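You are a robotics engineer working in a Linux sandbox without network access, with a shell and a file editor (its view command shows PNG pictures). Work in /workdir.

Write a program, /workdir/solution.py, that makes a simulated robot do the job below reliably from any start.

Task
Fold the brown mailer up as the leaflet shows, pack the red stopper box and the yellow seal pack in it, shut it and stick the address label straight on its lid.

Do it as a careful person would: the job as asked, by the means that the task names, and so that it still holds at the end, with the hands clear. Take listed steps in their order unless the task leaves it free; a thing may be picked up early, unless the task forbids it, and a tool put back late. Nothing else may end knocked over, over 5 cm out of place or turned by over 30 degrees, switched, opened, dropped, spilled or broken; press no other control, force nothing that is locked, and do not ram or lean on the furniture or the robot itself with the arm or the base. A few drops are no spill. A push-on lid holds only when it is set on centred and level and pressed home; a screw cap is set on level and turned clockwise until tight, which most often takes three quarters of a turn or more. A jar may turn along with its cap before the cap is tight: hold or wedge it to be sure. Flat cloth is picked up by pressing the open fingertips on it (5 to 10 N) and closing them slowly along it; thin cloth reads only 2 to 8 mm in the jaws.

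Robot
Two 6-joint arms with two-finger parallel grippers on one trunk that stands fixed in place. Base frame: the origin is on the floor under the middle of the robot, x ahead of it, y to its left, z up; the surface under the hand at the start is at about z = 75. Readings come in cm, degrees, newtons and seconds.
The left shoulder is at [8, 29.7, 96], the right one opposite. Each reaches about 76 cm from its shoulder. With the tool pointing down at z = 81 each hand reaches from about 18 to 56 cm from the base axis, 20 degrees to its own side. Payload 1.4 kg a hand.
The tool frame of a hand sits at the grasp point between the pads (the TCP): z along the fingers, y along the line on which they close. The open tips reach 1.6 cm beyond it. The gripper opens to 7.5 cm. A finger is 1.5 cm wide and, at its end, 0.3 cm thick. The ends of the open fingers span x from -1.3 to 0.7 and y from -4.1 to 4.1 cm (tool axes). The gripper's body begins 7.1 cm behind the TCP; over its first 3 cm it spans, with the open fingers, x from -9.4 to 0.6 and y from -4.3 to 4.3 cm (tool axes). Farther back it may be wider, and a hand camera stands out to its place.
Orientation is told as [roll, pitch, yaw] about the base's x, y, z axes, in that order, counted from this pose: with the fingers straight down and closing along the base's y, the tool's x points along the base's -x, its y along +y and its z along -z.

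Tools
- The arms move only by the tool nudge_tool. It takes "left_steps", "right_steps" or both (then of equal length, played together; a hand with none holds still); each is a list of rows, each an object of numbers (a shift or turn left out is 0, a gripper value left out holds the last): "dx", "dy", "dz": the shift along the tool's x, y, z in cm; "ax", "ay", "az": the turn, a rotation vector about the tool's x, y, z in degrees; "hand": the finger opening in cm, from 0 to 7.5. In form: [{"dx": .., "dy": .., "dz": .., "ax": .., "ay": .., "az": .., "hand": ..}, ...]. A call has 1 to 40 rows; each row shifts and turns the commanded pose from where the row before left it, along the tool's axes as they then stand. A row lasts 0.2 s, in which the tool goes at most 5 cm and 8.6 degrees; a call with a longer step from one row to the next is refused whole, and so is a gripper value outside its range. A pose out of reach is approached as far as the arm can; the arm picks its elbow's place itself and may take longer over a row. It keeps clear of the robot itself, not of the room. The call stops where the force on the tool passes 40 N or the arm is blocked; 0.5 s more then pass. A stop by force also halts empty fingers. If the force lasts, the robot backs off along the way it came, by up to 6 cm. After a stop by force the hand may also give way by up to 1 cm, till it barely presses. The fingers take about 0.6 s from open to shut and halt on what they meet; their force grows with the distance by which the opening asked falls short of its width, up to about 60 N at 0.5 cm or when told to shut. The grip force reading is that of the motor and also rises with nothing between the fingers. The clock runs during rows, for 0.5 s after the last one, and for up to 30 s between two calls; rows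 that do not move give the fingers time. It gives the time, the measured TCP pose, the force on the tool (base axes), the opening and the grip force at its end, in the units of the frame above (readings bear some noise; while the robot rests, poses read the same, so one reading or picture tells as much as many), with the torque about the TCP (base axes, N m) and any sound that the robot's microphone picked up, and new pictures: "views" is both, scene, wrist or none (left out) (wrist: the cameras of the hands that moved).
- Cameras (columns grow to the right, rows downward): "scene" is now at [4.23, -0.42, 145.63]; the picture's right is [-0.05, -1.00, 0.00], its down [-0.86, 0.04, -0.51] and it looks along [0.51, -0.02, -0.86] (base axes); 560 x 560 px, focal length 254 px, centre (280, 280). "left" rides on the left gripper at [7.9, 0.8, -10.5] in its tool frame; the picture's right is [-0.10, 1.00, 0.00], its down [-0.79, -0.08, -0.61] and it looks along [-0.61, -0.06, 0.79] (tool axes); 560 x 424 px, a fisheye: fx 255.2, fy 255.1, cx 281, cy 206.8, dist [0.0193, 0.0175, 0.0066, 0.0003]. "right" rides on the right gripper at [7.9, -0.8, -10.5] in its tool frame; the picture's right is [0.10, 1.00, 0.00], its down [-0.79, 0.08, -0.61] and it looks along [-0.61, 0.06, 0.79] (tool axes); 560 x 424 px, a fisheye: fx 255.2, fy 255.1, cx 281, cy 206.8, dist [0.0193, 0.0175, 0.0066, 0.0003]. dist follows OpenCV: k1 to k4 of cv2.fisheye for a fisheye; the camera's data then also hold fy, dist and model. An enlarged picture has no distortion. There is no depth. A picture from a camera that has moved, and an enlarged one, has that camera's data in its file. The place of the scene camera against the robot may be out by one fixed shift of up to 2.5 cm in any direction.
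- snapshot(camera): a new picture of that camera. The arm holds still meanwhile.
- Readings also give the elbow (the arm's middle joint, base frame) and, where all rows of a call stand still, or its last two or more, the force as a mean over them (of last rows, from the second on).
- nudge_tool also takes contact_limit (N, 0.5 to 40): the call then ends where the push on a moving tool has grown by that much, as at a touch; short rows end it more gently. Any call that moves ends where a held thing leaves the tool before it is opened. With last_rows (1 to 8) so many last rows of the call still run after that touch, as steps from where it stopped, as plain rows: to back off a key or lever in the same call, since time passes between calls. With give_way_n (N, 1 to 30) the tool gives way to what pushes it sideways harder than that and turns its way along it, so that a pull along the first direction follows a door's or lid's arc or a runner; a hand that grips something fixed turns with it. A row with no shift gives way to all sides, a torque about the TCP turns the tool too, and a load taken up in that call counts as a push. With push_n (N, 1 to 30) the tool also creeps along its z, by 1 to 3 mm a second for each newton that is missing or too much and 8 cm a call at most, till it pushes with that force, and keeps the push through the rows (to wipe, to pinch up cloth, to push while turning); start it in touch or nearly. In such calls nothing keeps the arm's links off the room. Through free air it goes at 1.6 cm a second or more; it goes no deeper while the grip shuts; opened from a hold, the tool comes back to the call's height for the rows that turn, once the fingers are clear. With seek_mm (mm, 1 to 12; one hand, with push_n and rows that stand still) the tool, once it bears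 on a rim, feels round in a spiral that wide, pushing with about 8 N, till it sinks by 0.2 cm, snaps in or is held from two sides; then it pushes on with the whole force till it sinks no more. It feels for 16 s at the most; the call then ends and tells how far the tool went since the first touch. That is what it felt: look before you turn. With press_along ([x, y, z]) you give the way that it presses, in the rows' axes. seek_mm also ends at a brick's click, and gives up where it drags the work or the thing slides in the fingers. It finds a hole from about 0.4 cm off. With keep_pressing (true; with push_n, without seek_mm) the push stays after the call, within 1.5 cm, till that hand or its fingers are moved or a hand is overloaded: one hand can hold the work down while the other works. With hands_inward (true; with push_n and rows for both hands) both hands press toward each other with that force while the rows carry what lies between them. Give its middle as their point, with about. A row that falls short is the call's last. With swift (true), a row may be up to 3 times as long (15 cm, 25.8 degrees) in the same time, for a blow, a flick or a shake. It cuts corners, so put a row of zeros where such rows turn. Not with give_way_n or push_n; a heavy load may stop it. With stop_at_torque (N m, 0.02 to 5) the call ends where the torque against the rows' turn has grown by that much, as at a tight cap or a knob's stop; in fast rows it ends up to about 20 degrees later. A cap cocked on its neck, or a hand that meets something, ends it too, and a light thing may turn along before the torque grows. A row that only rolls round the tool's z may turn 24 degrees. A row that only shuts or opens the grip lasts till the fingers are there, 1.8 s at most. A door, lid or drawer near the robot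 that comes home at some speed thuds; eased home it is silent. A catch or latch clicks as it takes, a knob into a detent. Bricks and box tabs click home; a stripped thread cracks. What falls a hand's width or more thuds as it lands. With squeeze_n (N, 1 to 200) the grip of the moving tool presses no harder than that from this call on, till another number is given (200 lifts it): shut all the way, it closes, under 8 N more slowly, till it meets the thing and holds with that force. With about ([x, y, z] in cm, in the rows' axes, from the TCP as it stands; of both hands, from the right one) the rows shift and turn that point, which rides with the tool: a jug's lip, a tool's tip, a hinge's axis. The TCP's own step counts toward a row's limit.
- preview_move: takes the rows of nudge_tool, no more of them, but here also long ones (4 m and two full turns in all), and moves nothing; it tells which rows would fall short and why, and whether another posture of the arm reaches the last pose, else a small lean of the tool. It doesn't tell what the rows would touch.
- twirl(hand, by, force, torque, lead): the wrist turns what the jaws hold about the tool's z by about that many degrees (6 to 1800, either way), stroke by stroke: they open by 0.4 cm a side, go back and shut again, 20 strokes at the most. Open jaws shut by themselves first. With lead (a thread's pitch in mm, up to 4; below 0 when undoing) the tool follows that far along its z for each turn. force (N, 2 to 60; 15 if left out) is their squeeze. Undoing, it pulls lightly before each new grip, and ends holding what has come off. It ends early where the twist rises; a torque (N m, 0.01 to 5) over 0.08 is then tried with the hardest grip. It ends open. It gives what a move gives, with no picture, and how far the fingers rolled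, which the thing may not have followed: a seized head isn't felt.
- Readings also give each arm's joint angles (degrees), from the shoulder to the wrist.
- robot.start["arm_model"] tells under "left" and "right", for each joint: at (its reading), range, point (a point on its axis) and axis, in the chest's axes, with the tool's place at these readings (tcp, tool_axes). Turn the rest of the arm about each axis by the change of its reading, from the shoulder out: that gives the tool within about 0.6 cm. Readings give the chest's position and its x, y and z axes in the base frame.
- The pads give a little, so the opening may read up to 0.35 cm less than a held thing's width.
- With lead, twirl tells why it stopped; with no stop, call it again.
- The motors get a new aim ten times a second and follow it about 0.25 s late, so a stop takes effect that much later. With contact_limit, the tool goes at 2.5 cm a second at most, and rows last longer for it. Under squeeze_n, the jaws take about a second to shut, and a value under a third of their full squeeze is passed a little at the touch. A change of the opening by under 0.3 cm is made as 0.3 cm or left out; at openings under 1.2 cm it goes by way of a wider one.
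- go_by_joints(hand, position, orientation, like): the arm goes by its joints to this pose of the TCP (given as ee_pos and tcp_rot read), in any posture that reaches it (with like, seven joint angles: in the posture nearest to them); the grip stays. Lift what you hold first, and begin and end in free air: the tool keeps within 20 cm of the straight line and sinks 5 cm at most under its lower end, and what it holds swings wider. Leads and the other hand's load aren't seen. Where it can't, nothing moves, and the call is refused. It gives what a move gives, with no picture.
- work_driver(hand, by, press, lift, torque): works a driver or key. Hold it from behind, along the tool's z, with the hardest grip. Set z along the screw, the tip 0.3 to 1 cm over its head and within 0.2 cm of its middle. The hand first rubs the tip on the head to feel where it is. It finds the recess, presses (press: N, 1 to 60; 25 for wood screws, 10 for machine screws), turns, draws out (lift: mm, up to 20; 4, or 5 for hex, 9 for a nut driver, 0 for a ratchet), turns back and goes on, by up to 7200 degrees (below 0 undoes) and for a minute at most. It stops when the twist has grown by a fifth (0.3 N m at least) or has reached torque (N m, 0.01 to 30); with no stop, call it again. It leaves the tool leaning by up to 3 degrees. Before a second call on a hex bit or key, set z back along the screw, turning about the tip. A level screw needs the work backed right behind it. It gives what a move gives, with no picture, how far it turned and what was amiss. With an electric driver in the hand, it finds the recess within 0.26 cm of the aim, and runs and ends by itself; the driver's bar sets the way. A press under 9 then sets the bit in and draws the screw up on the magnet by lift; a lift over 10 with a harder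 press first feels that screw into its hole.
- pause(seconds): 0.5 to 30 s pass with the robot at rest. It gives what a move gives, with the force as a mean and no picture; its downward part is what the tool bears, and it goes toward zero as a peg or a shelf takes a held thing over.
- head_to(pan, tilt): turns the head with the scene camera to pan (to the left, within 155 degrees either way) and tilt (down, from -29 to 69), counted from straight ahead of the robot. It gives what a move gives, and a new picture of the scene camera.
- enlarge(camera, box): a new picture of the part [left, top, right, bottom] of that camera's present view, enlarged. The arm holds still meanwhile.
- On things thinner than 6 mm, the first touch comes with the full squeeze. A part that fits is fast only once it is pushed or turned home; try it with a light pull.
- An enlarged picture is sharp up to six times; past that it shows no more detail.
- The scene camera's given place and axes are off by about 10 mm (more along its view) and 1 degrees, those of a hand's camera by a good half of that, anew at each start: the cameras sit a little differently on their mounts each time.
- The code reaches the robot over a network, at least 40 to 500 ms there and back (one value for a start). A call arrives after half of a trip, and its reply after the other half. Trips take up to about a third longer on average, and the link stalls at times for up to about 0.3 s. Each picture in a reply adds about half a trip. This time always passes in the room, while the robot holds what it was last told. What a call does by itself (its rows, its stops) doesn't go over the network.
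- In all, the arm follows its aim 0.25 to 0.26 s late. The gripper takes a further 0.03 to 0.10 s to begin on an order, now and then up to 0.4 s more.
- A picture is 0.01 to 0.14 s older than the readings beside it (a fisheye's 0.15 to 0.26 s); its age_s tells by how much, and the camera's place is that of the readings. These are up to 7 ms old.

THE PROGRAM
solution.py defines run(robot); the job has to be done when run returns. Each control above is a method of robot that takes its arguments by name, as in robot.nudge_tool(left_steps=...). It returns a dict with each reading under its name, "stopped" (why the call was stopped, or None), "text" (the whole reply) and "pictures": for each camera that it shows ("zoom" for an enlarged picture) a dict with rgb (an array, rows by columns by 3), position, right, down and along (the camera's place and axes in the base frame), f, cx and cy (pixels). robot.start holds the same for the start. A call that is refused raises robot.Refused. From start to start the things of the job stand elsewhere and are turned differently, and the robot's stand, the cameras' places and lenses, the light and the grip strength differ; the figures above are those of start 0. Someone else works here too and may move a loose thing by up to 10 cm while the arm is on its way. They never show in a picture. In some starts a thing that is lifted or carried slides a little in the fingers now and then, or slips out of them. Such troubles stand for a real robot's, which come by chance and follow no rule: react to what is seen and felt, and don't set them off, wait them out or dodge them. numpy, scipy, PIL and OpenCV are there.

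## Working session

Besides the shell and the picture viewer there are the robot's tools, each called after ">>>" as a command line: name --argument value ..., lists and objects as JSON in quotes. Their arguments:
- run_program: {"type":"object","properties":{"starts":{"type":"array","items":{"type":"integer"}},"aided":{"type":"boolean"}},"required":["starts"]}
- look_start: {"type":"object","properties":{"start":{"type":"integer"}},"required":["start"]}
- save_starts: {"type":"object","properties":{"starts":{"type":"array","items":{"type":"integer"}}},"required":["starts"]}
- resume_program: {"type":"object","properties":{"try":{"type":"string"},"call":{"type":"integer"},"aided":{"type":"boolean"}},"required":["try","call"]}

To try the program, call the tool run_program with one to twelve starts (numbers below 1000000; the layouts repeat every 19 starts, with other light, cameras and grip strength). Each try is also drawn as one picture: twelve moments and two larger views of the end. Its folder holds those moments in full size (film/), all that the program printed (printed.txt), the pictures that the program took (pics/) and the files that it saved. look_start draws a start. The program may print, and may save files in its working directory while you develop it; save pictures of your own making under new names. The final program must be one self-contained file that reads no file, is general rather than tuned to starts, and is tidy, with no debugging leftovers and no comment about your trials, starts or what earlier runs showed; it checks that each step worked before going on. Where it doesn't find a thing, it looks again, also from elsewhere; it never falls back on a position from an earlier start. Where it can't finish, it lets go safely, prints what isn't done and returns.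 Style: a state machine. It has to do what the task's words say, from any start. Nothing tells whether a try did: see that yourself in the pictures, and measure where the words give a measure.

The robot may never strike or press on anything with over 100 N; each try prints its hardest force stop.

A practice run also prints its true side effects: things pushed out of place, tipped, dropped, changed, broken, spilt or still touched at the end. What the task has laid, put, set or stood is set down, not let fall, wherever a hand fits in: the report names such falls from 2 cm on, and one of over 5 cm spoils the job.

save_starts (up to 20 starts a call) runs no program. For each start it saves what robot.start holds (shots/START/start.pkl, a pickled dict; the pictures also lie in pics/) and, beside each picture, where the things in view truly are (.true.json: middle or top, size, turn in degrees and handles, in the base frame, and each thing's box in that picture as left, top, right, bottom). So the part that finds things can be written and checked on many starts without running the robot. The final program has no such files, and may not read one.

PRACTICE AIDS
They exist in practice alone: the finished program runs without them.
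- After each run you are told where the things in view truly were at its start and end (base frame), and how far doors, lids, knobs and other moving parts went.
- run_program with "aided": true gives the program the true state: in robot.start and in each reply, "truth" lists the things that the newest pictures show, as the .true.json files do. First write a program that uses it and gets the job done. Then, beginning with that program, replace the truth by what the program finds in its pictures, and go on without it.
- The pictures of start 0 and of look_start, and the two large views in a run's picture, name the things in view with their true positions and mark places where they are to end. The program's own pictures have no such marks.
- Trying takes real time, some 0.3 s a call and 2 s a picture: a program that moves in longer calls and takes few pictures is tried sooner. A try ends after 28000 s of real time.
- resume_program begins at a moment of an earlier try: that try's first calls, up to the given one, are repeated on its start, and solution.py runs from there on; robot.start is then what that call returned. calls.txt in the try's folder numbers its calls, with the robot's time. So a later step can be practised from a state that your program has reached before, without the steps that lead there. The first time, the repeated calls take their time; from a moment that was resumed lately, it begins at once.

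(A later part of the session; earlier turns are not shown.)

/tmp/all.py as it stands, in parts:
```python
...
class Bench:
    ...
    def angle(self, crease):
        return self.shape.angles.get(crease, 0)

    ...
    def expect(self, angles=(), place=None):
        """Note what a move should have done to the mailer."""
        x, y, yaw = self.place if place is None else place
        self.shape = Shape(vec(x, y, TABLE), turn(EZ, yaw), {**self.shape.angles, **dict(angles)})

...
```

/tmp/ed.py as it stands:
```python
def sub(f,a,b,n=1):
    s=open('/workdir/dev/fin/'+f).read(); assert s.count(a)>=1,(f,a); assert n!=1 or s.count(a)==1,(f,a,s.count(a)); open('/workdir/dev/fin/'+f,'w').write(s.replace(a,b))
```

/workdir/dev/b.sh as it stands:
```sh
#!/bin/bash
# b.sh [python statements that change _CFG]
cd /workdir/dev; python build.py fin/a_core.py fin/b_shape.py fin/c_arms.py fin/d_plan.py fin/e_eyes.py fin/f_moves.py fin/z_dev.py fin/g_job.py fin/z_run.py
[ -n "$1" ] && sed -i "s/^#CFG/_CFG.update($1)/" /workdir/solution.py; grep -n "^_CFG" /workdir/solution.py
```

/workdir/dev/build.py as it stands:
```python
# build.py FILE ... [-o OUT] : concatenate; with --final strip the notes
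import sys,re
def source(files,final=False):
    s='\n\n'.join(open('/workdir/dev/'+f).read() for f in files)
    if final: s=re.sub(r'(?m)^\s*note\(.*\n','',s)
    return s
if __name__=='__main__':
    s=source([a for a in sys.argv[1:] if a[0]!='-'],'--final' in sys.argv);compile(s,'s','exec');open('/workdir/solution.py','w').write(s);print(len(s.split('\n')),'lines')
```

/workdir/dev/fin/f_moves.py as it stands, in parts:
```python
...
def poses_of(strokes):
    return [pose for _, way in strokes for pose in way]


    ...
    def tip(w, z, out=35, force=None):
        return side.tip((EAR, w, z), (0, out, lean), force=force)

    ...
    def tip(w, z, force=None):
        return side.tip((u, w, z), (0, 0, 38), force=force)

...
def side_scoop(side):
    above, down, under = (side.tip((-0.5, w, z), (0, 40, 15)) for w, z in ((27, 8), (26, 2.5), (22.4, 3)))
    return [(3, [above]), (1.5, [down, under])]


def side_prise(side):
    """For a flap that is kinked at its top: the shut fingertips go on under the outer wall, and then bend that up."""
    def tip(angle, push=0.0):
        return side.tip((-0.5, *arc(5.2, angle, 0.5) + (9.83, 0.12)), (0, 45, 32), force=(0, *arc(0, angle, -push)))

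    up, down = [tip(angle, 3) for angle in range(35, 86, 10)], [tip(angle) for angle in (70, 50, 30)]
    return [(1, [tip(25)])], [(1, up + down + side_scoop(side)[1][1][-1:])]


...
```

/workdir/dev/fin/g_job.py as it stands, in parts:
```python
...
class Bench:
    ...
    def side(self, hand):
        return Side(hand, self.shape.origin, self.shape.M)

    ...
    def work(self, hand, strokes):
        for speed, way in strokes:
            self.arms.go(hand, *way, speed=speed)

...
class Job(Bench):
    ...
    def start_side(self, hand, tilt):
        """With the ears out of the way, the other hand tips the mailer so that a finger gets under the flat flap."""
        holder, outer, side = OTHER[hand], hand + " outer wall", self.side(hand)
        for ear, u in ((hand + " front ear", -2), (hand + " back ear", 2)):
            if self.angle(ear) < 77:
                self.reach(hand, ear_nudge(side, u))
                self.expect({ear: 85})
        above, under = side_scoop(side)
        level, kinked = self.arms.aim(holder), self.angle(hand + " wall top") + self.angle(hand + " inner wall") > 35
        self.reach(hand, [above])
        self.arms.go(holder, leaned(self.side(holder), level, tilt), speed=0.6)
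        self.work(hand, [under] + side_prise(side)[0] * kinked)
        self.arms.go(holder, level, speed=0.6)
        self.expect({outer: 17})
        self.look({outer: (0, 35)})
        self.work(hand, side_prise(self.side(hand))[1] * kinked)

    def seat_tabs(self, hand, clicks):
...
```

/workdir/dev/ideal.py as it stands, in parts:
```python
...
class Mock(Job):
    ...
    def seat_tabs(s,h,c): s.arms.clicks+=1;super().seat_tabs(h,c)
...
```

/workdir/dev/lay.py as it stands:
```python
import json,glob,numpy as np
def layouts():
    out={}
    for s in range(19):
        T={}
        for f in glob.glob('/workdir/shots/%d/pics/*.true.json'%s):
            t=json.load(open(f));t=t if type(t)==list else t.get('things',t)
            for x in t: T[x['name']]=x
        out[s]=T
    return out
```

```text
truly, at the end (base frame, cm): brown mailer middle [39.5, -0.7, 77.4], turned -86.0 degrees; red stopper box middle [35.7, 36.3, 76.4], turned -167.0 degrees; brown mailer inside top [39.9, -0.7, 77.6], turned -86.0 degrees; yellow seal pack middle [53.5, 30.4, 75.9], turned 142.0 degrees; address label middle [53.0, -27.5, 82.5], turned -96.0 degrees; brown mailer right back ear middle [43.8, -10.4, 78.7], turned to 91.4 degrees (shut 90.0, open 0.0); brown mailer right outer wall middle [40.5, -13.8, 75.1], turned to 13.5 degrees (shut 90.0, open 0.0); brown mailer right front ear middle [36.8, -11.2, 78.6], turned to 85.1 degrees (shut 90.0, open 0.0); brown mailer left inner wall middle [38.0, 19.8, 82.3], turned to 0.0 degrees (shut 90.0, open 0.0); brown mailer right wall top middle [40.8, -17.7, 75.2], turned to 0.0 degrees (shut 90.0, open 0.0); brown mailer right lid wing middle [47.3, -14.3, 87.5], turned to 0.2 degrees (shut 90.0, open 0.0); brown mailer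 back wall middle [45.9, -1.1, 80.9], turned to 87.0 degrees (shut 90.0, open 0.0); brown mailer left wall top middle [38.3, 16.1, 81.4], turned to 0.1 degrees (shut 90.0, open 0.0); brown mailer right inner wall middle [41.0, -21.5, 75.2], turned to 0.0 degrees (shut 90.0, open 0.0); brown mailer front wall middle [33.4, -2.0, 80.9], turned to 88.6 degrees (shut 90.0, open 0.0); brown mailer lid middle [46.5, -3.2, 90.1], turned to 0.3 degrees (shut 90.0, open 0.0)
truly, parts that move: brown mailer right outer wall turns from 90 (shut) to 0 (open) degrees: 0 at the start, -0.3 to 13.5 on the way, 13.5 at the end; brown mailer right back ear turns from 90 (shut) to 0 (open) degrees: 0 at the start, 0 to 172 on the way, 91.4 at the end; brown mailer back wall turns from 90 (shut) to 0 (open) degrees: -0 at the start, -0.8 to 89 on the way, 87 at the end; brown mailer right wall top turns from 90 (shut) to 0 (open) degrees: 0 at the start, 0 to 0.1 on the way, 0 at the end; brown mailer right inner wall turns from 90 (shut) to 0 (open) degrees: 0 at the start, 0 to 0 on the way, 0 at the end; brown mailer right front ear turns from 90 (shut) to 0 (open) degrees: -0 at the start, -77.6 to 157.5 on the way, 85.1 at the end; brown mailer front wall turns from 90 (shut) to 0 (open) degrees: 0 at the start, 0 to 161.2 on the way, 88.6 at the end; brown mailer right lid wing turns from 90 (shut) to 0 (open) degrees: 0 at the start, 0 to 0.2 on the way, 0.2 at the end
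Traceback (most recent call last):
  File "solution.py", line 2927, in run
    try: job.run()
         ~~~~~~~^^
  File "solution.py", line 2355, in run
    state = state()
  File "solution.py", line 2545, in roll_left_side
    self.roll_side("left", 15)
    ~~~~~~~~~~~~~~^^^^^^^^^^^^
  File "solution.py", line 2598, in roll_side
    self.start_side(hand, tilt)
    ~~~~~~~~~~~~~~~^^^^^^^^^^^^
  File "solution.py", line 2959, in _s
    _start(s, hand, tilt)
    ~~~~~~^^^^^^^^^^^^^^^
  File "solution.py", line 2628, in start_side
    self.work(hand, [under] + side_prise(side)[0] * kinked)
                              ~~~~~~~~~~~~~~~~~~~~^~~~~~~~
TypeError: can't multiply sequence by non-int of type 'numpy.bool'

start 1347: the program crashed; ended at 528 s after 230 calls; force stops 0; side effects: sp mailer right back ear is still touched; picture: runs/050_start1347/film.png
truly, at the start (base frame, cm): brown mailer middle [41.4, -2.8, 75.1], turned -81.0 degrees; red stopper box middle [53.2, 23.1, 76.4], turned -175.0 degrees; brown mailer inside top [41.8, -2.7, 75.3], turned -81.0 degrees; yellow seal pack middle [75.7, 12.2, 75.9], turned -44.0 degrees; address label middle [59.4, -33.2, 82.5], turned -107.0 degrees; brown mailer right front ear middle [33.9, -16.4, 75.1], turned to -0.0 degrees (shut 90.0, open 0.0); brown mailer front wall middle [31.9, -4.3, 75.1], turned to 0.0 degrees (shut 90.0, open 0.0); brown mailer right outer wall middle [43.5, -16.0, 75.1], turned to 0.0 degrees (shut 90.0, open 0.0); brown mailer right wall top middle [44.1, -19.8, 75.1], turned to 0.0 degrees (shut 90.0, open 0.0); brown mailer right inner wall middle [44.7, -23.6, 75.1], turned to 0.0 degrees (shut 90.0, open 0.0); brown mailer left front ear middle [30.1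, 7.9, 75.1], turned to -0.0 degrees (shut 90.0, open 0.0); brown mailer right back ear middle [52.8, -13.4, 75.1], turned to 0.0 degrees (shut 90.0, open 0.0); brown mailer back wall middle [51.0, -1.3, 75.1], turned to -0.0 degrees (shut 90.0, open 0.0); brown mailer left outer wall middle [39.4, 10.5, 75.1], turned to 0.0 degrees (shut 90.0, open 0.0); brown mailer left wall top middle [38.8, 14.3, 75.1], turned to 0.0 degrees (shut 90.0, open 0.0); brown mailer left back ear middle [49.0, 10.8, 75.1], turned to 0.0 degrees (shut 90.0, open 0.0)
truly, at the end (base frame, cm): brown mailer middle [38.4, 1.1, 77.4], turned -87.0 degrees; red stopper box middle [64.5, 31.9, 76.4], turned 162.0 degrees; brown mailer inside top [38.8, 1.1, 77.5], turned -87.0 degrees; yellow seal pack middle [54.3, 33.1, 75.9], turned -3.0 degrees; address label middle [59.4, -33.2, 82.5], turned -107.0 degrees; brown mailer right front ear middle [35.5, -9.3, 78.5], turned to 85.0 degrees (shut 90.0, open 0.0); brown mailer right outer wall middle [39.1, -12.0, 75.1], turned to 13.3 degrees (shut 90.0, open 0.0); brown mailer left inner wall middle [37.3, 21.6, 82.2], turned to 0.1 degrees (shut 90.0, open 0.0); brown mailer right wall top middle [39.3, -15.9, 75.2], turned to 0.0 degrees (shut 90.0, open 0.0); brown mailer right lid wing middle [46.0, -12.5, 87.6], turned to 0.2 degrees (shut 90.0, open 0.0); brown mailer back wall middle [44.8, 0.7, 80.9], turned to 86.9 degrees (shut 90.0, open 0.0); brown mailer right inner wall middle [39.5, -19.7, 75.2], turned to 0.0 degrees (shut 90.0, open 0.0); brown mailer left wall top middle [37.5, 17.9, 81.3], turned to 0.2 degrees (shut 90.0, open 0.0); brown mailer front wall middle [32.2, 0.0, 80.8], turned to 88.9 degrees (shut 90.0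, open 0.0); brown mailer lid middle [45.4, -1.5, 90.1], turned to 0.2 degrees (shut 90.0, open 0.0); brown mailer left outer wall middle [37.7, 14.1, 80.4], turned to -0.0 degrees (shut 90.0, open 0.0)
truly, parts that move: brown mailer right front ear turns from 90 (shut) to 0 (open) degrees: -0 at the start, -75.8 to 159.2 on the way, 85 at the end; brown mailer front wall turns from 90 (shut) to 0 (open) degrees: 0 at the start, 0 to 160.6 on the way, 88.9 at the end; brown mailer right outer wall turns from 90 (shut) to 0 (open) degrees: 0 at the start, -0.3 to 13.3 on the way, 13.3 at the end; brown mailer right wall top turns from 90 (shut) to 0 (open) degrees: 0 at the start, 0 to 0 on the way, 0 at the end; brown mailer right inner wall turns from 90 (shut) to 0 (open) degrees: 0 at the start, 0 to 0 on the way, 0 at the end; brown mailer left front ear turns from 90 (shut) to 0 (open) degrees: -0 at the start, -75.8 to 159.4 on the way, 84.3 at the end; brown mailer right back ear turns from 90 (shut) to 0 (open) degrees: 0 at the start, 0 to 172 on the way, 91.3 at the end; brown mailer back wall turns from 90 (shut) to 0 (open) degrees: -0 at the start, -0.9 to 89.3 on the way, 86.9 at the end
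Trouble in fold_back_ears: the red stopper box has been moved
Traceback (most recent call last):
  File "solution.py", line 2927, in run
    try: job.run()
         ~~~~~~~^^
  File "solution.py", line 2355, in run
    state = state()
  File "solution.py", line 2545, in roll_left_side
    self.roll_side("left", 15)
    ~~~~~~~~~~~~~~^^^^^^^^^^^^
  File "solution.py", line 2598, in roll_side
    self.start_side(hand, tilt)
    ~~~~~~~~~~~~~~~^^^^^^^^^^^^
  File "solution.py", line 2959, in _s
    _start(s, hand, tilt)
    ~~~~~~^^^^^^^^^^^^^^^
  File "solution.py", line 2628, in start_side
    self.work(hand, [under] + side_prise(side)[0] * kinked)
                              ~~~~~~~~~~~~~~~~~~~~^~~~~~~~
TypeError: can't multiply sequence by non-int of type 'numpy.bool'

start 1348: the program crashed; ended at 438 s after 216 calls; force stops 0; side effects: sp mailer right back ear is still touched; picture: runs/050_start1348/film.png
truly, at the start (base frame, cm): brown mailer middle [41.5, -6.8, 75.1], turned -79.0 degrees; red stopper box middle [58.0, 17.6, 76.4], turned -168.0 degrees; brown mailer inside top [41.9, -6.8, 75.3], turned -79.0 degrees; yellow seal pack middle [47.1, 26.1, 75.9], turned -67.0 degrees; address label middle [41.7, -41.3, 82.5], turned -105.0 degrees; brown mailer left wall top middle [38.1, 10.1, 75.1], turned to 0.0 degrees (shut 90.0, open 0.0); brown mailer left inner wall middle [37.4, 13.9, 75.1], turned to 0.0 degrees (shut 90.0, open 0.0); brown mailer left front ear middle [29.7, 3.3, 75.1], turned to -0.0 degrees (shut 90.0, open 0.0); brown mailer left outer wall middle [38.9, 6.3, 75.1], turned to 0.0 degrees (shut 90.0, open 0.0); brown mailer left back ear middle [48.5, 7.0, 75.1], turned to 0.0 degrees (shut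 90.0, open 0.0); brown mailer front wall middle [32.0, -8.7, 75.1], turned to 0.0 degrees (shut 90.0, open 0.0); label feeder middle [45.6, -42.4, 78.7], turned -105.0 degrees; brown mailer back wall middle [51.0, -5.0, 75.1], turned to -0.0 degrees (shut 90.0, open 0.0); brown mailer left lid wing middle [58.2, 8.0, 75.1], turned to 0.0 degrees (shut 90.0, open 0.0); red scrap tray middle [41.5, -67.0, 76.7], turned -90.0 degrees; brown mailer right front ear middle [34.5, -20.7, 75.1], turned to -0.0 degrees (shut 90.0, open 0.0)
truly, at the end (base frame, cm): brown mailer middle [38.9, 1.3, 77.3], turned -88.0 degrees; red stopper box middle [51.8, 33.3, 76.4], turned -176.0 degrees; brown mailer inside top [39.3, 1.3, 77.4], turned -88.0 degrees; yellow seal pack middle [64.9, 33.5, 75.9], turned -37.0 degrees; brown mailer right front ear middle [35.9, -9.1, 78.6], turned to 85.0 degrees (shut 90.0, open 0.0); brown mailer right outer wall middle [39.5, -11.8, 75.1], turned to 12.7 degrees (shut 90.0, open 0.0); brown mailer left inner wall middle [38.1, 21.9, 81.9], turned to 0.0 degrees (shut 90.0, open 0.0); brown mailer right wall top middle [39.6, -15.7, 75.2], turned to 0.0 degrees (shut 90.0, open 0.0); brown mailer right lid wing middle [46.3, -12.4, 87.6], turned to 0.5 degrees (shut 90.0, open 0.0); brown mailer back wall middle [45.3, 0.8, 80.8], turned to 86.9 degrees (shut 90.0, open 0.0); brown mailer left wall top middle [38.3, 18.2, 81.1], turned to 0.1 degrees (shut 90.0, open 0.0); brown mailer right inner wall middle [39.8, -19.5, 75.2], turned to -0.0 degrees (shut 90.0, open 0.0); brown mailer front wall middle [32.7, 0.3, 80.7], turned to 88.7 degrees (shut 90.0, open 0.0); brown mailer lid middle [45.9, -1.3, 90.1], turned to 0.3 degrees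 (shut 90.0, open 0.0); brown mailer left outer wall middle [38.4, 14.4, 80.2], turned to 0.0 degrees (shut 90.0, open 0.0); brown mailer left back ear middle [42.2, 9.9, 82.8], turned to 91.1 degrees (shut 90.0, open 0.0)
truly, parts that move: brown mailer left wall top turns from 90 (shut) to 0 (open) degrees: 0 at the start, 0 to 0.1 on the way, 0.1 at the end; brown mailer left inner wall turns from 90 (shut) to 0 (open) degrees: 0 at the start, 0 to 0.1 on the way, 0 at the end; brown mailer left front ear turns from 90 (shut) to 0 (open) degrees: -0 at the start, -75.8 to 156.9 on the way, 85.2 at the end; brown mailer left outer wall turns from 90 (shut) to 0 (open) degrees: 0 at the start, -0.8 to 2.7 on the way, 0 at the end; brown mailer left back ear turns from 90 (shut) to 0 (open) degrees: 0 at the start, 0 to 172 on the way, 91.1 at the end; brown mailer front wall turns from 90 (shut) to 0 (open) degrees: 0 at the start, 0 to 160.6 on the way, 88.7 at the end; brown mailer back wall turns from 90 (shut) to 0 (open) degrees: -0 at the start, -0.9 to 88.4 on the way, 86.9 at the end; brown mailer left lid wing turns from 90 (shut) to 0 (open) degrees: 0 at the start, 0 to 1.4 on the way, 1.2 at the end
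Traceback (most recent call last):
  File "solution.py", line 2927, in run
    try: job.run()
         ~~~~~~~^^
  File "solution.py", line 2355, in run
    state = state()
  File "solution.py", line 2545, in roll_left_side
    self.roll_side("left", 15)
    ~~~~~~~~~~~~~~^^^^^^^^^^^^
  File "solution.py", line 2598, in roll_side
    self.start_side(hand, tilt)
    ~~~~~~~~~~~~~~~^^^^^^^^^^^^
  File "solution.py", line 2959, in _s
    _start(s, hand, tilt)
    ~~~~~~^^^^^^^^^^^^^^^
  File "solution.py", line 2628, in start_side
    self.work(hand, [under] + side_prise(side)[0] * kinked)
                              ~~~~~~~~~~~~~~~~~~~~^~~~~~~~
TypeError: can't multiply sequence by non-int of type 'numpy.bool'
```

```bash
cd /workdir/dev; python - <<'E'
exec(open('/tmp/ed.py').read())
sub('g_job.py','''        self.work(hand, [under] + side_prise(side)[0] * kinked)
''','''        self.work(hand, [under, side_prise(side)[0]] if kinked else [under])
''')
sub('g_job.py','''        self.work(hand, side_prise(self.side(hand))[1] * kinked)
''','''        if kinked:
            self.work(hand, side_prise(self.side(hand))[1:])
''')
sub('f_moves.py','''    return [(1, [tip(25)])], [(1, up + down + side_scoop(side)[1][1][-1:])]
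''','''    return [(1, [tip(25)]), (1, up + down), (1.5, poses_of(side_scoop(side))[-1:])]
''')
E
cat ideal.py | cut -c1-220 | head -90
```

```text
"""Ideal-world dry run of the whole job: arms follow exactly, looks confirm the belief."""
import sys,pickle,time,traceback;sys.path.insert(0,'/workdir/dev')
from build import source
from lay import layouts
exec(compile(source(['fin/%s.py'%f for f in 'a_core b_shape c_arms d_plan e_eyes f_moves g_job'.split()]),'/tmp/all.py','exec'))
open('/tmp/all.py','w').write(source(['fin/%s.py'%f for f in 'a_core b_shape c_arms d_plan e_eyes f_moves g_job'.split()]))
VERB=0;SEED=next((int(a[2:]) for a in sys.argv if a[:2]=='-s'),None)
def fmt(a): return ' '.join('%s%s'%(x[0][0],tuple(x[1])) if isinstance(x,tuple) and len(x)==2 and isinstance(x[1],Grasp) else '%.1f'%x if isinstance(x,(float,np.floating)) else str(np.round(x,1).tolist()).replace(' ','')
def note(*a):
    if a[0]=='TROUBLE': print('    ',fmt(a));raise SystemExit
    if VERB or a[0] in ('stations','aside','shove','TROUBLE','label grasp') or (a[0]=='route' and a[3]>1.5): print('    ',fmt(a))
class Ideal:
    class Refused(Exception): pass
    def __init__(s,r):
        s.cmd={h:Pose(vec(*r[h+'_ee_pos']),from_rpy(r[h+'_tcp_rot'])) for h in SIDE};s.open={h:7.5 for h in SIDE};s.t=0;s.job=None;s.low={};s.width=None;s.start=s.reply();s.calls=0
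    def reply(s):
        r={'time':s.t,'stopped':None}
        for h in SIDE:
            p,R=s.cmd[h][:2];r.update({h+'_ee_pos':p.tolist(),h+'_tcp_rot':Rotation.from_matrix(R@DOWN).as_euler('xyz',degrees=True).tolist(),h+'_opening':max(s.open[h],s.width[1] if s.width and s.width[0]==h else .22),h
        return r
    def preview_move(s,**k):
        (h,rr),=k.items();h=h.split('_')[0];p,R=s.cmd[h][:2]
        for w in rr: p=p+R@vec(w['dx'],w['dy'],w['dz']);R=R@from_rotvec(vec(w['ax'],w['ay'],w['az']))
        o=own_room(*pose_balls(h,Pose(p,R,7.5)),h);print('     preview %.1f'%o);return {'text':'fall short' if o<-.7 else 'ok'}
    def worst(s,k,v):
        fr=[f.name for f in traceback.extract_stack() if f.filename=='/tmp/all.py' and f.name not in('call','play','move','go','work','run','reach')]
        key=(k,'/'.join(fr[:3]));s.low[key]=min(s.low.get(key,99),v)
    def nudge_tool(s,left_steps=None,right_steps=None,**k):
        rows={h:r for h,r in (('left',left_steps),('right',right_steps)) if r};n=len(next(iter(rows.values())));s.t+=.2*n+.5+.3;s.calls+=1
        assert n<=40 and all(len(r)==n for r in rows.values())
        for i in range(n):
            for h,rr in rows.items():
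                w=rr[i];p,R=s.cmd[h][:2];dp=vec(*[w.get(k,0) for k in ('dx','dy','dz')]);dr=vec(*[w.get(k,0) for k in ('ax','ay','az')])
                assert np.linalg.norm(dp)<=5 and np.linalg.norm(dr)<=8.6 and 0<=w.get('hand',0)<=7.5,w
                s.cmd[h]=Pose(p+R@dp,R@from_rotvec(dr));s.open[h]=w.get('hand',s.open[h])
                q,room=joints_for(h,*s.cmd[h][:2]);b=arm_balls(h,q,s.open[h])
                if room<2: s.worst('J'+h[0],room)
                o=own_room(*b,h)
                if o<-.3: s.worst('body'+h[0],o)
                b=pose_balls(h,opened(s.job.arms.as_true(h,s.cmd[h]),s.open[h]))
                if s.job.room:
                    c=s.job.room.clearance(*b)
                    if c<.8: s.worst('fixed'+h[0],c)
                    for nm,it in s.job.items.items():
                        if not (s.job.load and s.job.load[0]==nm) and not any(f.name in('pick','set_down','set_on_table','put_in') for f in traceback.extract_stack()):
                            c=(cdist(b[0],item_points(it)).min(1)-b[1]).min()
                            if c<-.2: s.worst(nm[:3]+h[0],c)
            g=room_between(*[pose_balls(h,opened(s.cmd[h],s.open[h])) for h in SIDE]).min()
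            if g<.5: s.worst("arms",g)
        return s.reply()
LAY=layouts();SKEWS=pickle.load(open('/workdir/dev/skews.pkl','rb'));ROOMS=pickle.load(open('/workdir/dev/rooms.pkl','rb'))
class Mock(Job):
    def survey(s):
        T=s.T;m=T['brown mailer'];s.room=None;s.shape=Shape(vec(*m['centre'][:2],75),turn(EZ,m['yaw']+90),{})
        s.eyes.sight=lambda *a:1;s.eyes.overview=namedtuple('O','position')(vec(4.2,-.4,145.6))
        for h in SIDE: s.sight(h)
        if SEED is None and s.k in SKEWS: s.arms.skew,s.arms.offset=SKEWS[s.k]
        if SEED is not None:
            g=np.random.default_rng([SEED,s.k])
            for h in SIDE:
                k=np.clip(g.normal(0,1,6),-2,2)*(.3,.1,.1,3.2,1.6,2);u=Pose(vec(40,30*SIDE[h],85),turn(EY,-5)@DOWN);b=bent(h,u,k)
                s.arms.skew[h],s.arms.offset[h]=k,u.p-b.p+(u.R-b.R)@TIP
            print('     skew',fmt([s.arms.skew[h][3:] for h in SIDE]))
        s.items={n:Item(vec(*T[n]['centre'][:2],wrap(2*T[n]['yaw'])/2),SIZES[n]) for n in SIZES};l=T['address label'];s.lab=lab=vec(*l['centre'][:2],wrap(l['yaw']+90))
        if s.k in ROOMS: s.room=Room(s.arms,*ROOMS[s.k])
        else:
            feeder=vec(*put(vec(4.15,0,0),lab)[:2],lab[2]);s.room=Room(s.arms,rectangle({11:29,16:31,9:24}.get(s.k,17.5),84,-60,42),np.vstack([block_points(feeder,feeder[2],FEEDER),put(corners(LABEL,FEEDER[2]),lab)]))
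        s.eyes.search=lambda f:lab;s.eyes.label_at=lambda *a:((0,0,0),.9 if s.arms.opening('right')<.3 and s.arms.aim('right').p[1]>-25 or s.stuck else 0);s.stuck=0
        t=time.time();s.plan();print('     plan %.1fs'%(time.time()-t));return s.fold_back_ears
    def look(s,ranges=()):
        s.arms.robot.t+=2
        c=s.room.clearance(put(s.card(),s.place)) if s.room else 9
        if c<1: s.arms.robot.worst('card',c)
    def find(s,n): s.arms.robot.t+=2;return s.items[n]
    def pick(s,n,h,g):
        g0=s.arms.grip
        def grip(*a): s.arms.robot.width=(h,s.items[n].size[1]);g0(*a)
        s.arms.grip=grip;super().pick(n,h,g);s.arms.grip=g0
    def set_down(s,*a): super().set_down(*a);s.arms.robot.width=None
    def seat_tabs(s,h,c): s.arms.clicks+=1;super().seat_tabs(h,c)
    def show_label(s): r=super().show_label();s.stuck=1;return r
    def tuck_in(s,h):
        p=s.arms.point;side=s.side('right');s.arms.point=lambda *a:side.at(*tuck_spot(sys._getframe(1).f_locals['lid'])) if 'lid' in sys._getframe(1).f_locals else p(*a);super().tuck_in(h);s.arms.point=p
    def check_below(s,n,h): return s.items[n]
    def start_front_wall(s,h): print('     scoop',h,s.room.choose(FRONT_WALL_WAYS,front_wall_needs,s.stations['front wall']));super().start_front_wall(h)
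if __name__=='__main__':
    VERB='-v' in sys.argv
    for k in [int(a) for a in sys.argv[1:] if a[0]!='-'] or range(19):
        t0=time.time();R=Ideal(pickle.load(open('/workdir/shots/%d/start.pkl'%k,'rb')));J=Mock(R);R.job=J;J.T=LAY[k];J.k=k;print('== layout',k,flush=True)
        try: J.run()
```

```bash
cd /workdir/dev; python - <<'E'
s=open('ideal.py').read()
s=s.replace("""        s.arms.robot.t+=2
        c=s.room""","""        s.arms.robot.t+=2
        s.expect({n:np.float64(s.angle(n)) for n in [*s.shape.angles,*dict(ranges)]})
        if '-x' in sys.argv and sys._getframe(1).f_code.co_name=='side_is_done' and 'right front ear' in dict(ranges) and s.visits[s.roll_right_side]==1:
            s.expect({'right front ear':np.float64(70),'right back ear':np.float64(70),'right wall top':np.float64(75)});print('     injected')
        c=s.room""")
s=s.replace("    def seat_tabs(s,h,c): s.arms.clicks+=1;super().seat_tabs(h,c)","""    def seat_tabs(s,h,c):
        s.arms.clicks+=not('-x' in sys.argv and s.visits[getattr(s,'roll_%s_side'%h)]==1);super().seat_tabs(h,c)
    def peel_label(s):
        o=s.arms.opening;n=[.65]*3*('-x' in sys.argv)
        s.arms.opening=lambda h:n.pop() if n and sys._getframe(1).f_code.co_name=='peel_label' else o(h)
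        return super().peel_label()""")
open('ideal.py','w').write(s)
E
(python ideal.py 4 13 -x > /tmp/o1 2>&1 & python ideal.py 0 6 > /tmp/o2 2>&1; wait); cat /tmp/o1 /tmp/o2 | grep -v 'stations\|aside' | cut -c1-200; ./b.sh "troubles=6,until=1200,hooks=1"; python /tmp/lint.py
```

```text
== layout 4
     plan 2.1s
     scoop right ('right', 35)
     injected
     label grasp 35 28 (6, 0.5)
Done. The label lies 0 degrees off straight, 0.0 cm from its mark.
     t 1054 calls 333 cpu 20 
== layout 13
     plan 40.9s
     scoop left ('left', 35)
     injected
     preview -2.2
     preview 0.1
     label grasp 35 28 (6, 0.5)
Done. The label lies 0 degrees off straight, 0.0 cm from its mark.
     t 1080 calls 343 cpu 58 
== layout 0
     plan 0.8s
     scoop right ('right', 25)
     label grasp 42 35 (6, 0.5)
Done. The label lies 0 degrees off straight, 0.0 cm from its mark.
     t 853 calls 253 cpu 16 bodyr shut_lid/fold_wings/lower_lid -0.4
== layout 6
     plan 9.8s
     preview -2.1
     preview -1.5
     preview -1.2
     preview -0.6
     preview -2.1
     preview -1.5
     preview -1.2
     preview -0.6
     preview -2.1
     preview -1.5
     preview -1.2
     preview -0.6
     scoop right ('right', 25)
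     preview -3.0
     preview -2.1
     preview -1.5
     preview -1.2
     preview -0.6
     label grasp 42 20 (3, -0.2)
Done. The label lies 0 degrees off straight, 0.0 cm from its mark.
     t 890 calls 271 cpu 39 
2970 lines
2895:_CFG = dict(stop=None, troubles=4, resume=None, until=1500)
2896:_CFG.update(troubles=6,until=1200,hooks=1)
unused []
undefined set()
```

>>> run_program --starts '[1330,1332,1334,1335,1337,1338,1339,1340,1343,1344,1347,1348]' --aided true

```text
start 1330: the program ran to its end; ended at 826 s after 363 calls; force stops 0; side effects: none; picture: runs/051_start1330/film.png
truly, at the start (base frame, cm): brown mailer middle [40.1, 8.4, 75.1], turned -108.0 degrees; red stopper box middle [49.1, 37.3, 76.4], turned -15.0 degrees; brown mailer inside top [40.5, 8.3, 75.3], turned -108.0 degrees; yellow seal pack middle [61.5, 29.9, 75.9], turned -156.0 degrees; address label middle [45.8, -37.6, 82.5], turned -66.0 degrees; brown mailer right front ear middle [27.2, -0.3, 75.1], turned to -0.0 degrees (shut 90.0, open 0.0); brown mailer right wall top middle [34.8, -8.0, 75.1], turned to 0.0 degrees (shut 90.0, open 0.0); brown mailer right inner wall middle [33.6, -11.7, 75.1], turned to 0.0 degrees (shut 90.0, open 0.0); brown mailer right outer wall middle [36.0, -4.3, 75.1], turned to 0.0 degrees (shut 90.0, open 0.0); brown mailer left front ear middle [34.9, 23.0, 75.1], turned to -0.0 degrees (shut 90.0, open 0.0); brown mailer front wall middle [31.0, 11.4, 75.1], turned to 0.0 degrees (shut 90.0, open 0.0); brown mailer right back ear middle [45.4, -6.2, 75.1], turned to 0.0 degrees (shut 90.0, open 0.0); brown mailer left outer wall middle [44.3, 21.1, 75.1], turned to 0.0 degrees (shut 90.0, open 0.0); brown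 mailer left wall top middle [45.5, 24.8, 75.1], turned to 0.0 degrees (shut 90.0, open 0.0); brown mailer left inner wall middle [46.7, 28.5, 75.1], turned to 0.0 degrees (shut 90.0, open 0.0); brown mailer back wall middle [49.4, 5.4, 75.1], turned to -0.0 degrees (shut 90.0, open 0.0)
truly, at the end (base frame, cm): brown mailer middle [40.7, 7.9, 75.1], turned -89.0 degrees; red stopper box middle [41.1, 10.8, 76.7], turned 4.0 degrees; address label middle [42.2, 6.4, 82.3], turned -88.0 degrees; brown mailer left wall top middle [40.4, 17.4, 82.3], turned to 84.2 degrees (shut 90.0, open 0.0); label feeder middle [49.5, -36.0, 78.7], turned -66.0 degrees; brown mailer left outer wall middle [40.4, 17.8, 78.7], turned to 89.6 degrees (shut 90.0, open 0.0); brown mailer left inner wall middle [40.5, 17.1, 78.8], turned to 95.2 degrees (shut 90.0, open 0.0); brown mailer left lid wing middle [40.6, 16.7, 79.4], turned to 89.2 degrees (shut 90.0, open 0.0); red scrap tray middle [46.5, -57.0, 76.7], turned -90.0 degrees; brown mailer front wall middle [34.5, 7.8, 78.7], turned to 89.3 degrees (shut 90.0, open 0.0); brown mailer tuck flap middle [34.8, 7.8, 78.6], turned to 88.5 degrees (shut 90.0, open 0.0); brown mailer lid middle [40.7, 7.9, 82.0], turned to 91.2 degrees (shut 90.0, open 0.0)
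truly, parts that move: brown mailer right front ear turns from 90 (shut) to 0 (open) degrees: -0 at the start, -75.4 to 159.2 on the way, 89.5 at the end; brown mailer right wall top turns from 90 (shut) to 0 (open) degrees: 0 at the start, 0 to 99.4 on the way, 86.8 at the end; brown mailer right inner wall turns from 90 (shut) to 0 (open) degrees: 0 at the start, 0 to 109.6 on the way, 92.8 at the end; brown mailer right outer wall turns from 90 (shut) to 0 (open) degrees: 0 at the start, -0.6 to 90.3 on the way, 89.6 at the end; brown mailer left front ear turns from 90 (shut) to 0 (open) degrees: -0 at the start, -75.4 to 158.5 on the way, 89.5 at the end; brown mailer front wall turns from 90 (shut) to 0 (open) degrees: 0 at the start, 0 to 160.5 on the way, 89.3 at the end; brown mailer right back ear turns from 90 (shut) to 0 (open) degrees: 0 at the start, 0 to 172 on the way, 89.6 at the end; brown mailer left outer wall turns from 90 (shut) to 0 (open) degrees: 0 at the start, -0.9 to 90.3 on the way, 89.6 at the end
Done. The label lies 1 degrees off straight, 1.2 cm from its mark.

start 1332: the program ran to its end; ended at 1311 s after 517 calls; force stops 0; side effects: none; picture: runs/051_start1332/film.png
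truly, at the start (base frame, cm): brown mailer middle [41.4, 2.8, 75.1], turned -109.0 degrees; red stopper box middle [23.8, 29.3, 76.4], turned -47.0 degrees; brown mailer inside top [41.8, 2.7, 75.3], turned -109.0 degrees; yellow seal pack middle [39.1, 32.8, 75.9], turned -15.0 degrees; address label middle [33.7, -35.4, 82.5], turned -60.0 degrees; brown mailer right front ear middle [28.5, -5.7, 75.1], turned to -0.0 degrees (shut 90.0, open 0.0); brown mailer right outer wall middle [37.2, -9.9, 75.1], turned to 0.0 degrees (shut 90.0, open 0.0); brown mailer right wall top middle [35.9, -13.6, 75.1], turned to 0.0 degrees (shut 90.0, open 0.0); brown mailer right inner wall middle [34.7, -17.2, 75.1], turned to 0.0 degrees (shut 90.0, open 0.0); brown mailer front wall middle [32.3, 5.9, 75.1], turned to 0.0 degrees (shut 90.0, open 0.0); brown mailer right back ear middle [46.6, -11.9, 75.1], turned to 0.0 degrees (shut 90.0, open 0.0); brown mailer left front ear middle [36.3, 17.5, 75.1], turned to -0.0 degrees (shut 90.0, open 0.0); brown mailer back wall middle [50.6, -0.3, 75.1], turned to -0.0 degrees (shut 90.0, open 0.0); label feeder middle [37.2, -33.4, 78.7], turned -60.0 degrees; brown mailer left outer wall middle [45.7, 15.5, 75.1], turned to 0.0 degrees (shut 90.0, open 0.0); brown mailer left wall top middle [47.0, 19.2, 75.1], turned to 0.0 degrees (shut 90.0, open 0.0)
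truly, at the end (base frame, cm): brown mailer middle [43.5, 8.7, 75.1], turned -83.0 degrees; red stopper box middle [23.8, 29.3, 76.4], turned -47.0 degrees; brown mailer inside top [43.9, 8.8, 75.3], turned -83.0 degrees; yellow seal pack middle [36.9, 36.3, 75.9], turned 12.0 degrees; address label middle [33.7, -35.4, 82.5], turned -60.0 degrees; brown mailer left wall top middle [42.3, 18.2, 82.3], turned to 83.4 degrees (shut 90.0, open 0.0); brown mailer left inner wall middle [42.4, 17.8, 78.8], turned to 96.0 degrees (shut 90.0, open 0.0); brown mailer left outer wall middle [42.3, 18.5, 78.7], turned to 89.6 degrees (shut 90.0, open 0.0); brown mailer right front ear middle [41.5, -1.7, 78.5], turned to 78.6 degrees (shut 90.0, open 0.0); brown mailer left front ear middle [39.0, 17.7, 78.5], turned to 89.6 degrees (shut 90.0, open 0.0); brown mailer right lid wing middle [51.3, -1.7, 88.3], turned to 0.1 degrees (shut 90.0, open 0.0); brown mailer left lid wing middle [48.3, 20.8, 88.3], turned to 0.6 degrees (shut 90.0, open 0.0); brown mailer right inner wall middle [45.4, -5.4, 79.2], turned to 43.8 degrees (shut 90.0, open 0.0); brown mailer right back ear middle [48.2, -0.1, 78.6], turned to 92.5 degrees (shut 90.0, open 0.0); brown mailer left back ear middle [45.7, 18.6, 78.6], turned to 89.6 degrees (shut 90.0, open 0.0); brown mailer right outer wall middle [45.3, -4.5, 75.6], turned to 7.8 degrees (shut 90.0, open 0.0)
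truly, parts that move: brown mailer right front ear turns from 90 (shut) to 0 (open) degrees: -0 at the start, -76.3 to 159.4 on the way, 78.6 at the end; brown mailer right outer wall turns from 90 (shut) to 0 (open) degrees: 0 at the start, -5.2 to 61.3 on the way, 7.8 at the end; brown mailer right wall top turns from 90 (shut) to 0 (open) degrees: 0 at the start, 0 to 156.4 on the way, 91.9 at the end; brown mailer right inner wall turns from 90 (shut) to 0 (open) degrees: 0 at the start, 0 to 77.5 on the way, 43.8 at the end; brown mailer front wall turns from 90 (shut) to 0 (open) degrees: 0 at the start, 0 to 160.8 on the way, 90.9 at the end; brown mailer right back ear turns from 90 (shut) to 0 (open) degrees: 0 at the start, 0 to 172 on the way, 92.5 at the end; brown mailer left front ear turns from 90 (shut) to 0 (open) degrees: -0 at the start, -76.3 to 158.4 on the way, 89.6 at the end; brown mailer back wall turns from 90 (shut) to 0 (open) degrees: -0 at the start, -0.9 to 91.1 on the way, 89.4 at the end

start 1334: the program ran to its end; ended at 938 s after 378 calls; force stops 0; side effects: none; picture: runs/051_start1334/film.png
truly, at the start (base frame, cm): brown mailer middle [43.2, 5.2, 75.1], turned -97.0 degrees; red stopper box middle [40.1, 37.0, 76.4], turned -24.0 degrees; brown mailer inside top [43.6, 5.2, 75.3], turned -97.0 degrees; yellow seal pack middle [55.2, 39.0, 75.9], turned 68.0 degrees; address label middle [57.6, -19.5, 82.5], turned -125.0 degrees; brown mailer right front ear middle [32.3, -5.8, 75.1], turned to -0.0 degrees (shut 90.0, open 0.0); brown mailer front wall middle [33.6, 6.3, 75.1], turned to 0.0 degrees (shut 90.0, open 0.0); brown mailer right outer wall middle [41.7, -8.1, 75.1], turned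 to 0.0 degrees (shut 90.0, open 0.0); brown mailer right wall top middle [41.2, -11.9, 75.1], turned to 0.0 degrees (shut 90.0, open 0.0); brown mailer right inner wall middle [40.8, -15.7, 75.1], turned to 0.0 degrees (shut 90.0, open 0.0); brown mailer left front ear middle [35.2, 18.5, 75.1], turned to -0.0 degrees (shut 90.0, open 0.0); brown mailer right back ear middle [51.3, -8.1, 75.1], turned to 0.0 degrees (shut 90.0, open 0.0); brown mailer back wall middle [52.9, 4.1, 75.1], turned to -0.0 degrees (shut 90.0, open 0.0); brown mailer left outer wall middle [44.8, 18.5, 75.1], turned to 0.0 degrees (shut 90.0, open 0.0); brown mailer left wall top middle [45.3, 22.4, 75.1], turned to 0.0 degrees (shut 90.0, open 0.0); brown mailer left back ear middle [54.2, 16.3, 75.1], turned to 0.0 degrees (shut 90.0, open 0.0)
truly, at the end (base frame, cm): brown mailer middle [42.3, 6.7, 75.1], turned -86.0 degrees; red stopper box middle [43.0, 9.8, 76.7], turned 2.0 degrees; address label middle [43.8, 5.0, 82.2], turned -87.0 degrees; brown mailer left wall top middle [41.7, 16.2, 82.3], turned to 87.7 degrees (shut 90.0, open 0.0); brown mailer left outer wall middle [41.6, 16.5, 78.7], turned to 89.6 degrees (shut 90.0, open 0.0); brown mailer left lid wing middle [41.8, 15.4, 79.4], turned to 89.1 degrees (shut 90.0, open 0.0); brown mailer left inner wall middle [41.7, 15.8, 78.8], turned to 91.8 degrees (shut 90.0, open 0.0); red scrap tray middle [51.5, -52.0, 76.7], turned -90.0 degrees; brown mailer front wall middle [36.1, 6.3, 78.7], turned to 89.3 degrees (shut 90.0, open 0.0); brown mailer tuck flap middle [36.4, 6.3, 78.6], turned to 88.5 degrees (shut 90.0, open 0.0); brown mailer lid middle [42.3, 6.7, 82.0], turned to 91.1 degrees (shut 90.0, open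 0.0)
truly, parts that move: brown mailer right front ear turns from 90 (shut) to 0 (open) degrees: -0 at the start, -77 to 158.2 on the way, 89.6 at the end; brown mailer front wall turns from 90 (shut) to 0 (open) degrees: 0 at the start, 0 to 161 on the way, 89.3 at the end; brown mailer right outer wall turns from 90 (shut) to 0 (open) degrees: 0 at the start, -0.3 to 90.3 on the way, 89.7 at the end; brown mailer right wall top turns from 90 (shut) to 0 (open) degrees: 0 at the start, 0 to 99.2 on the way, 84.9 at the end; brown mailer right inner wall turns from 90 (shut) to 0 (open) degrees: 0 at the start, 0 to 108.2 on the way, 94.8 at the end; brown mailer left front ear turns from 90 (shut) to 0 (open) degrees: -0 at the start, -77 to 159.2 on the way, 89.5 at the end; brown mailer right back ear turns from 90 (shut) to 0 (open) degrees: 0 at the start, 0 to 172 on the way, 89.6 at the end; brown mailer back wall turns from 90 (shut) to 0 (open) degrees: -0 at the start, -0.9 to 91.1 on the way, 91.1 at the end
Done. The label lies 1 degrees off straight, 1.1 cm from its mark.

start 1335: the program ran to its end; ended at 905 s after 389 calls; force stops 0; side effects: none; picture: runs/051_start1335/film.png
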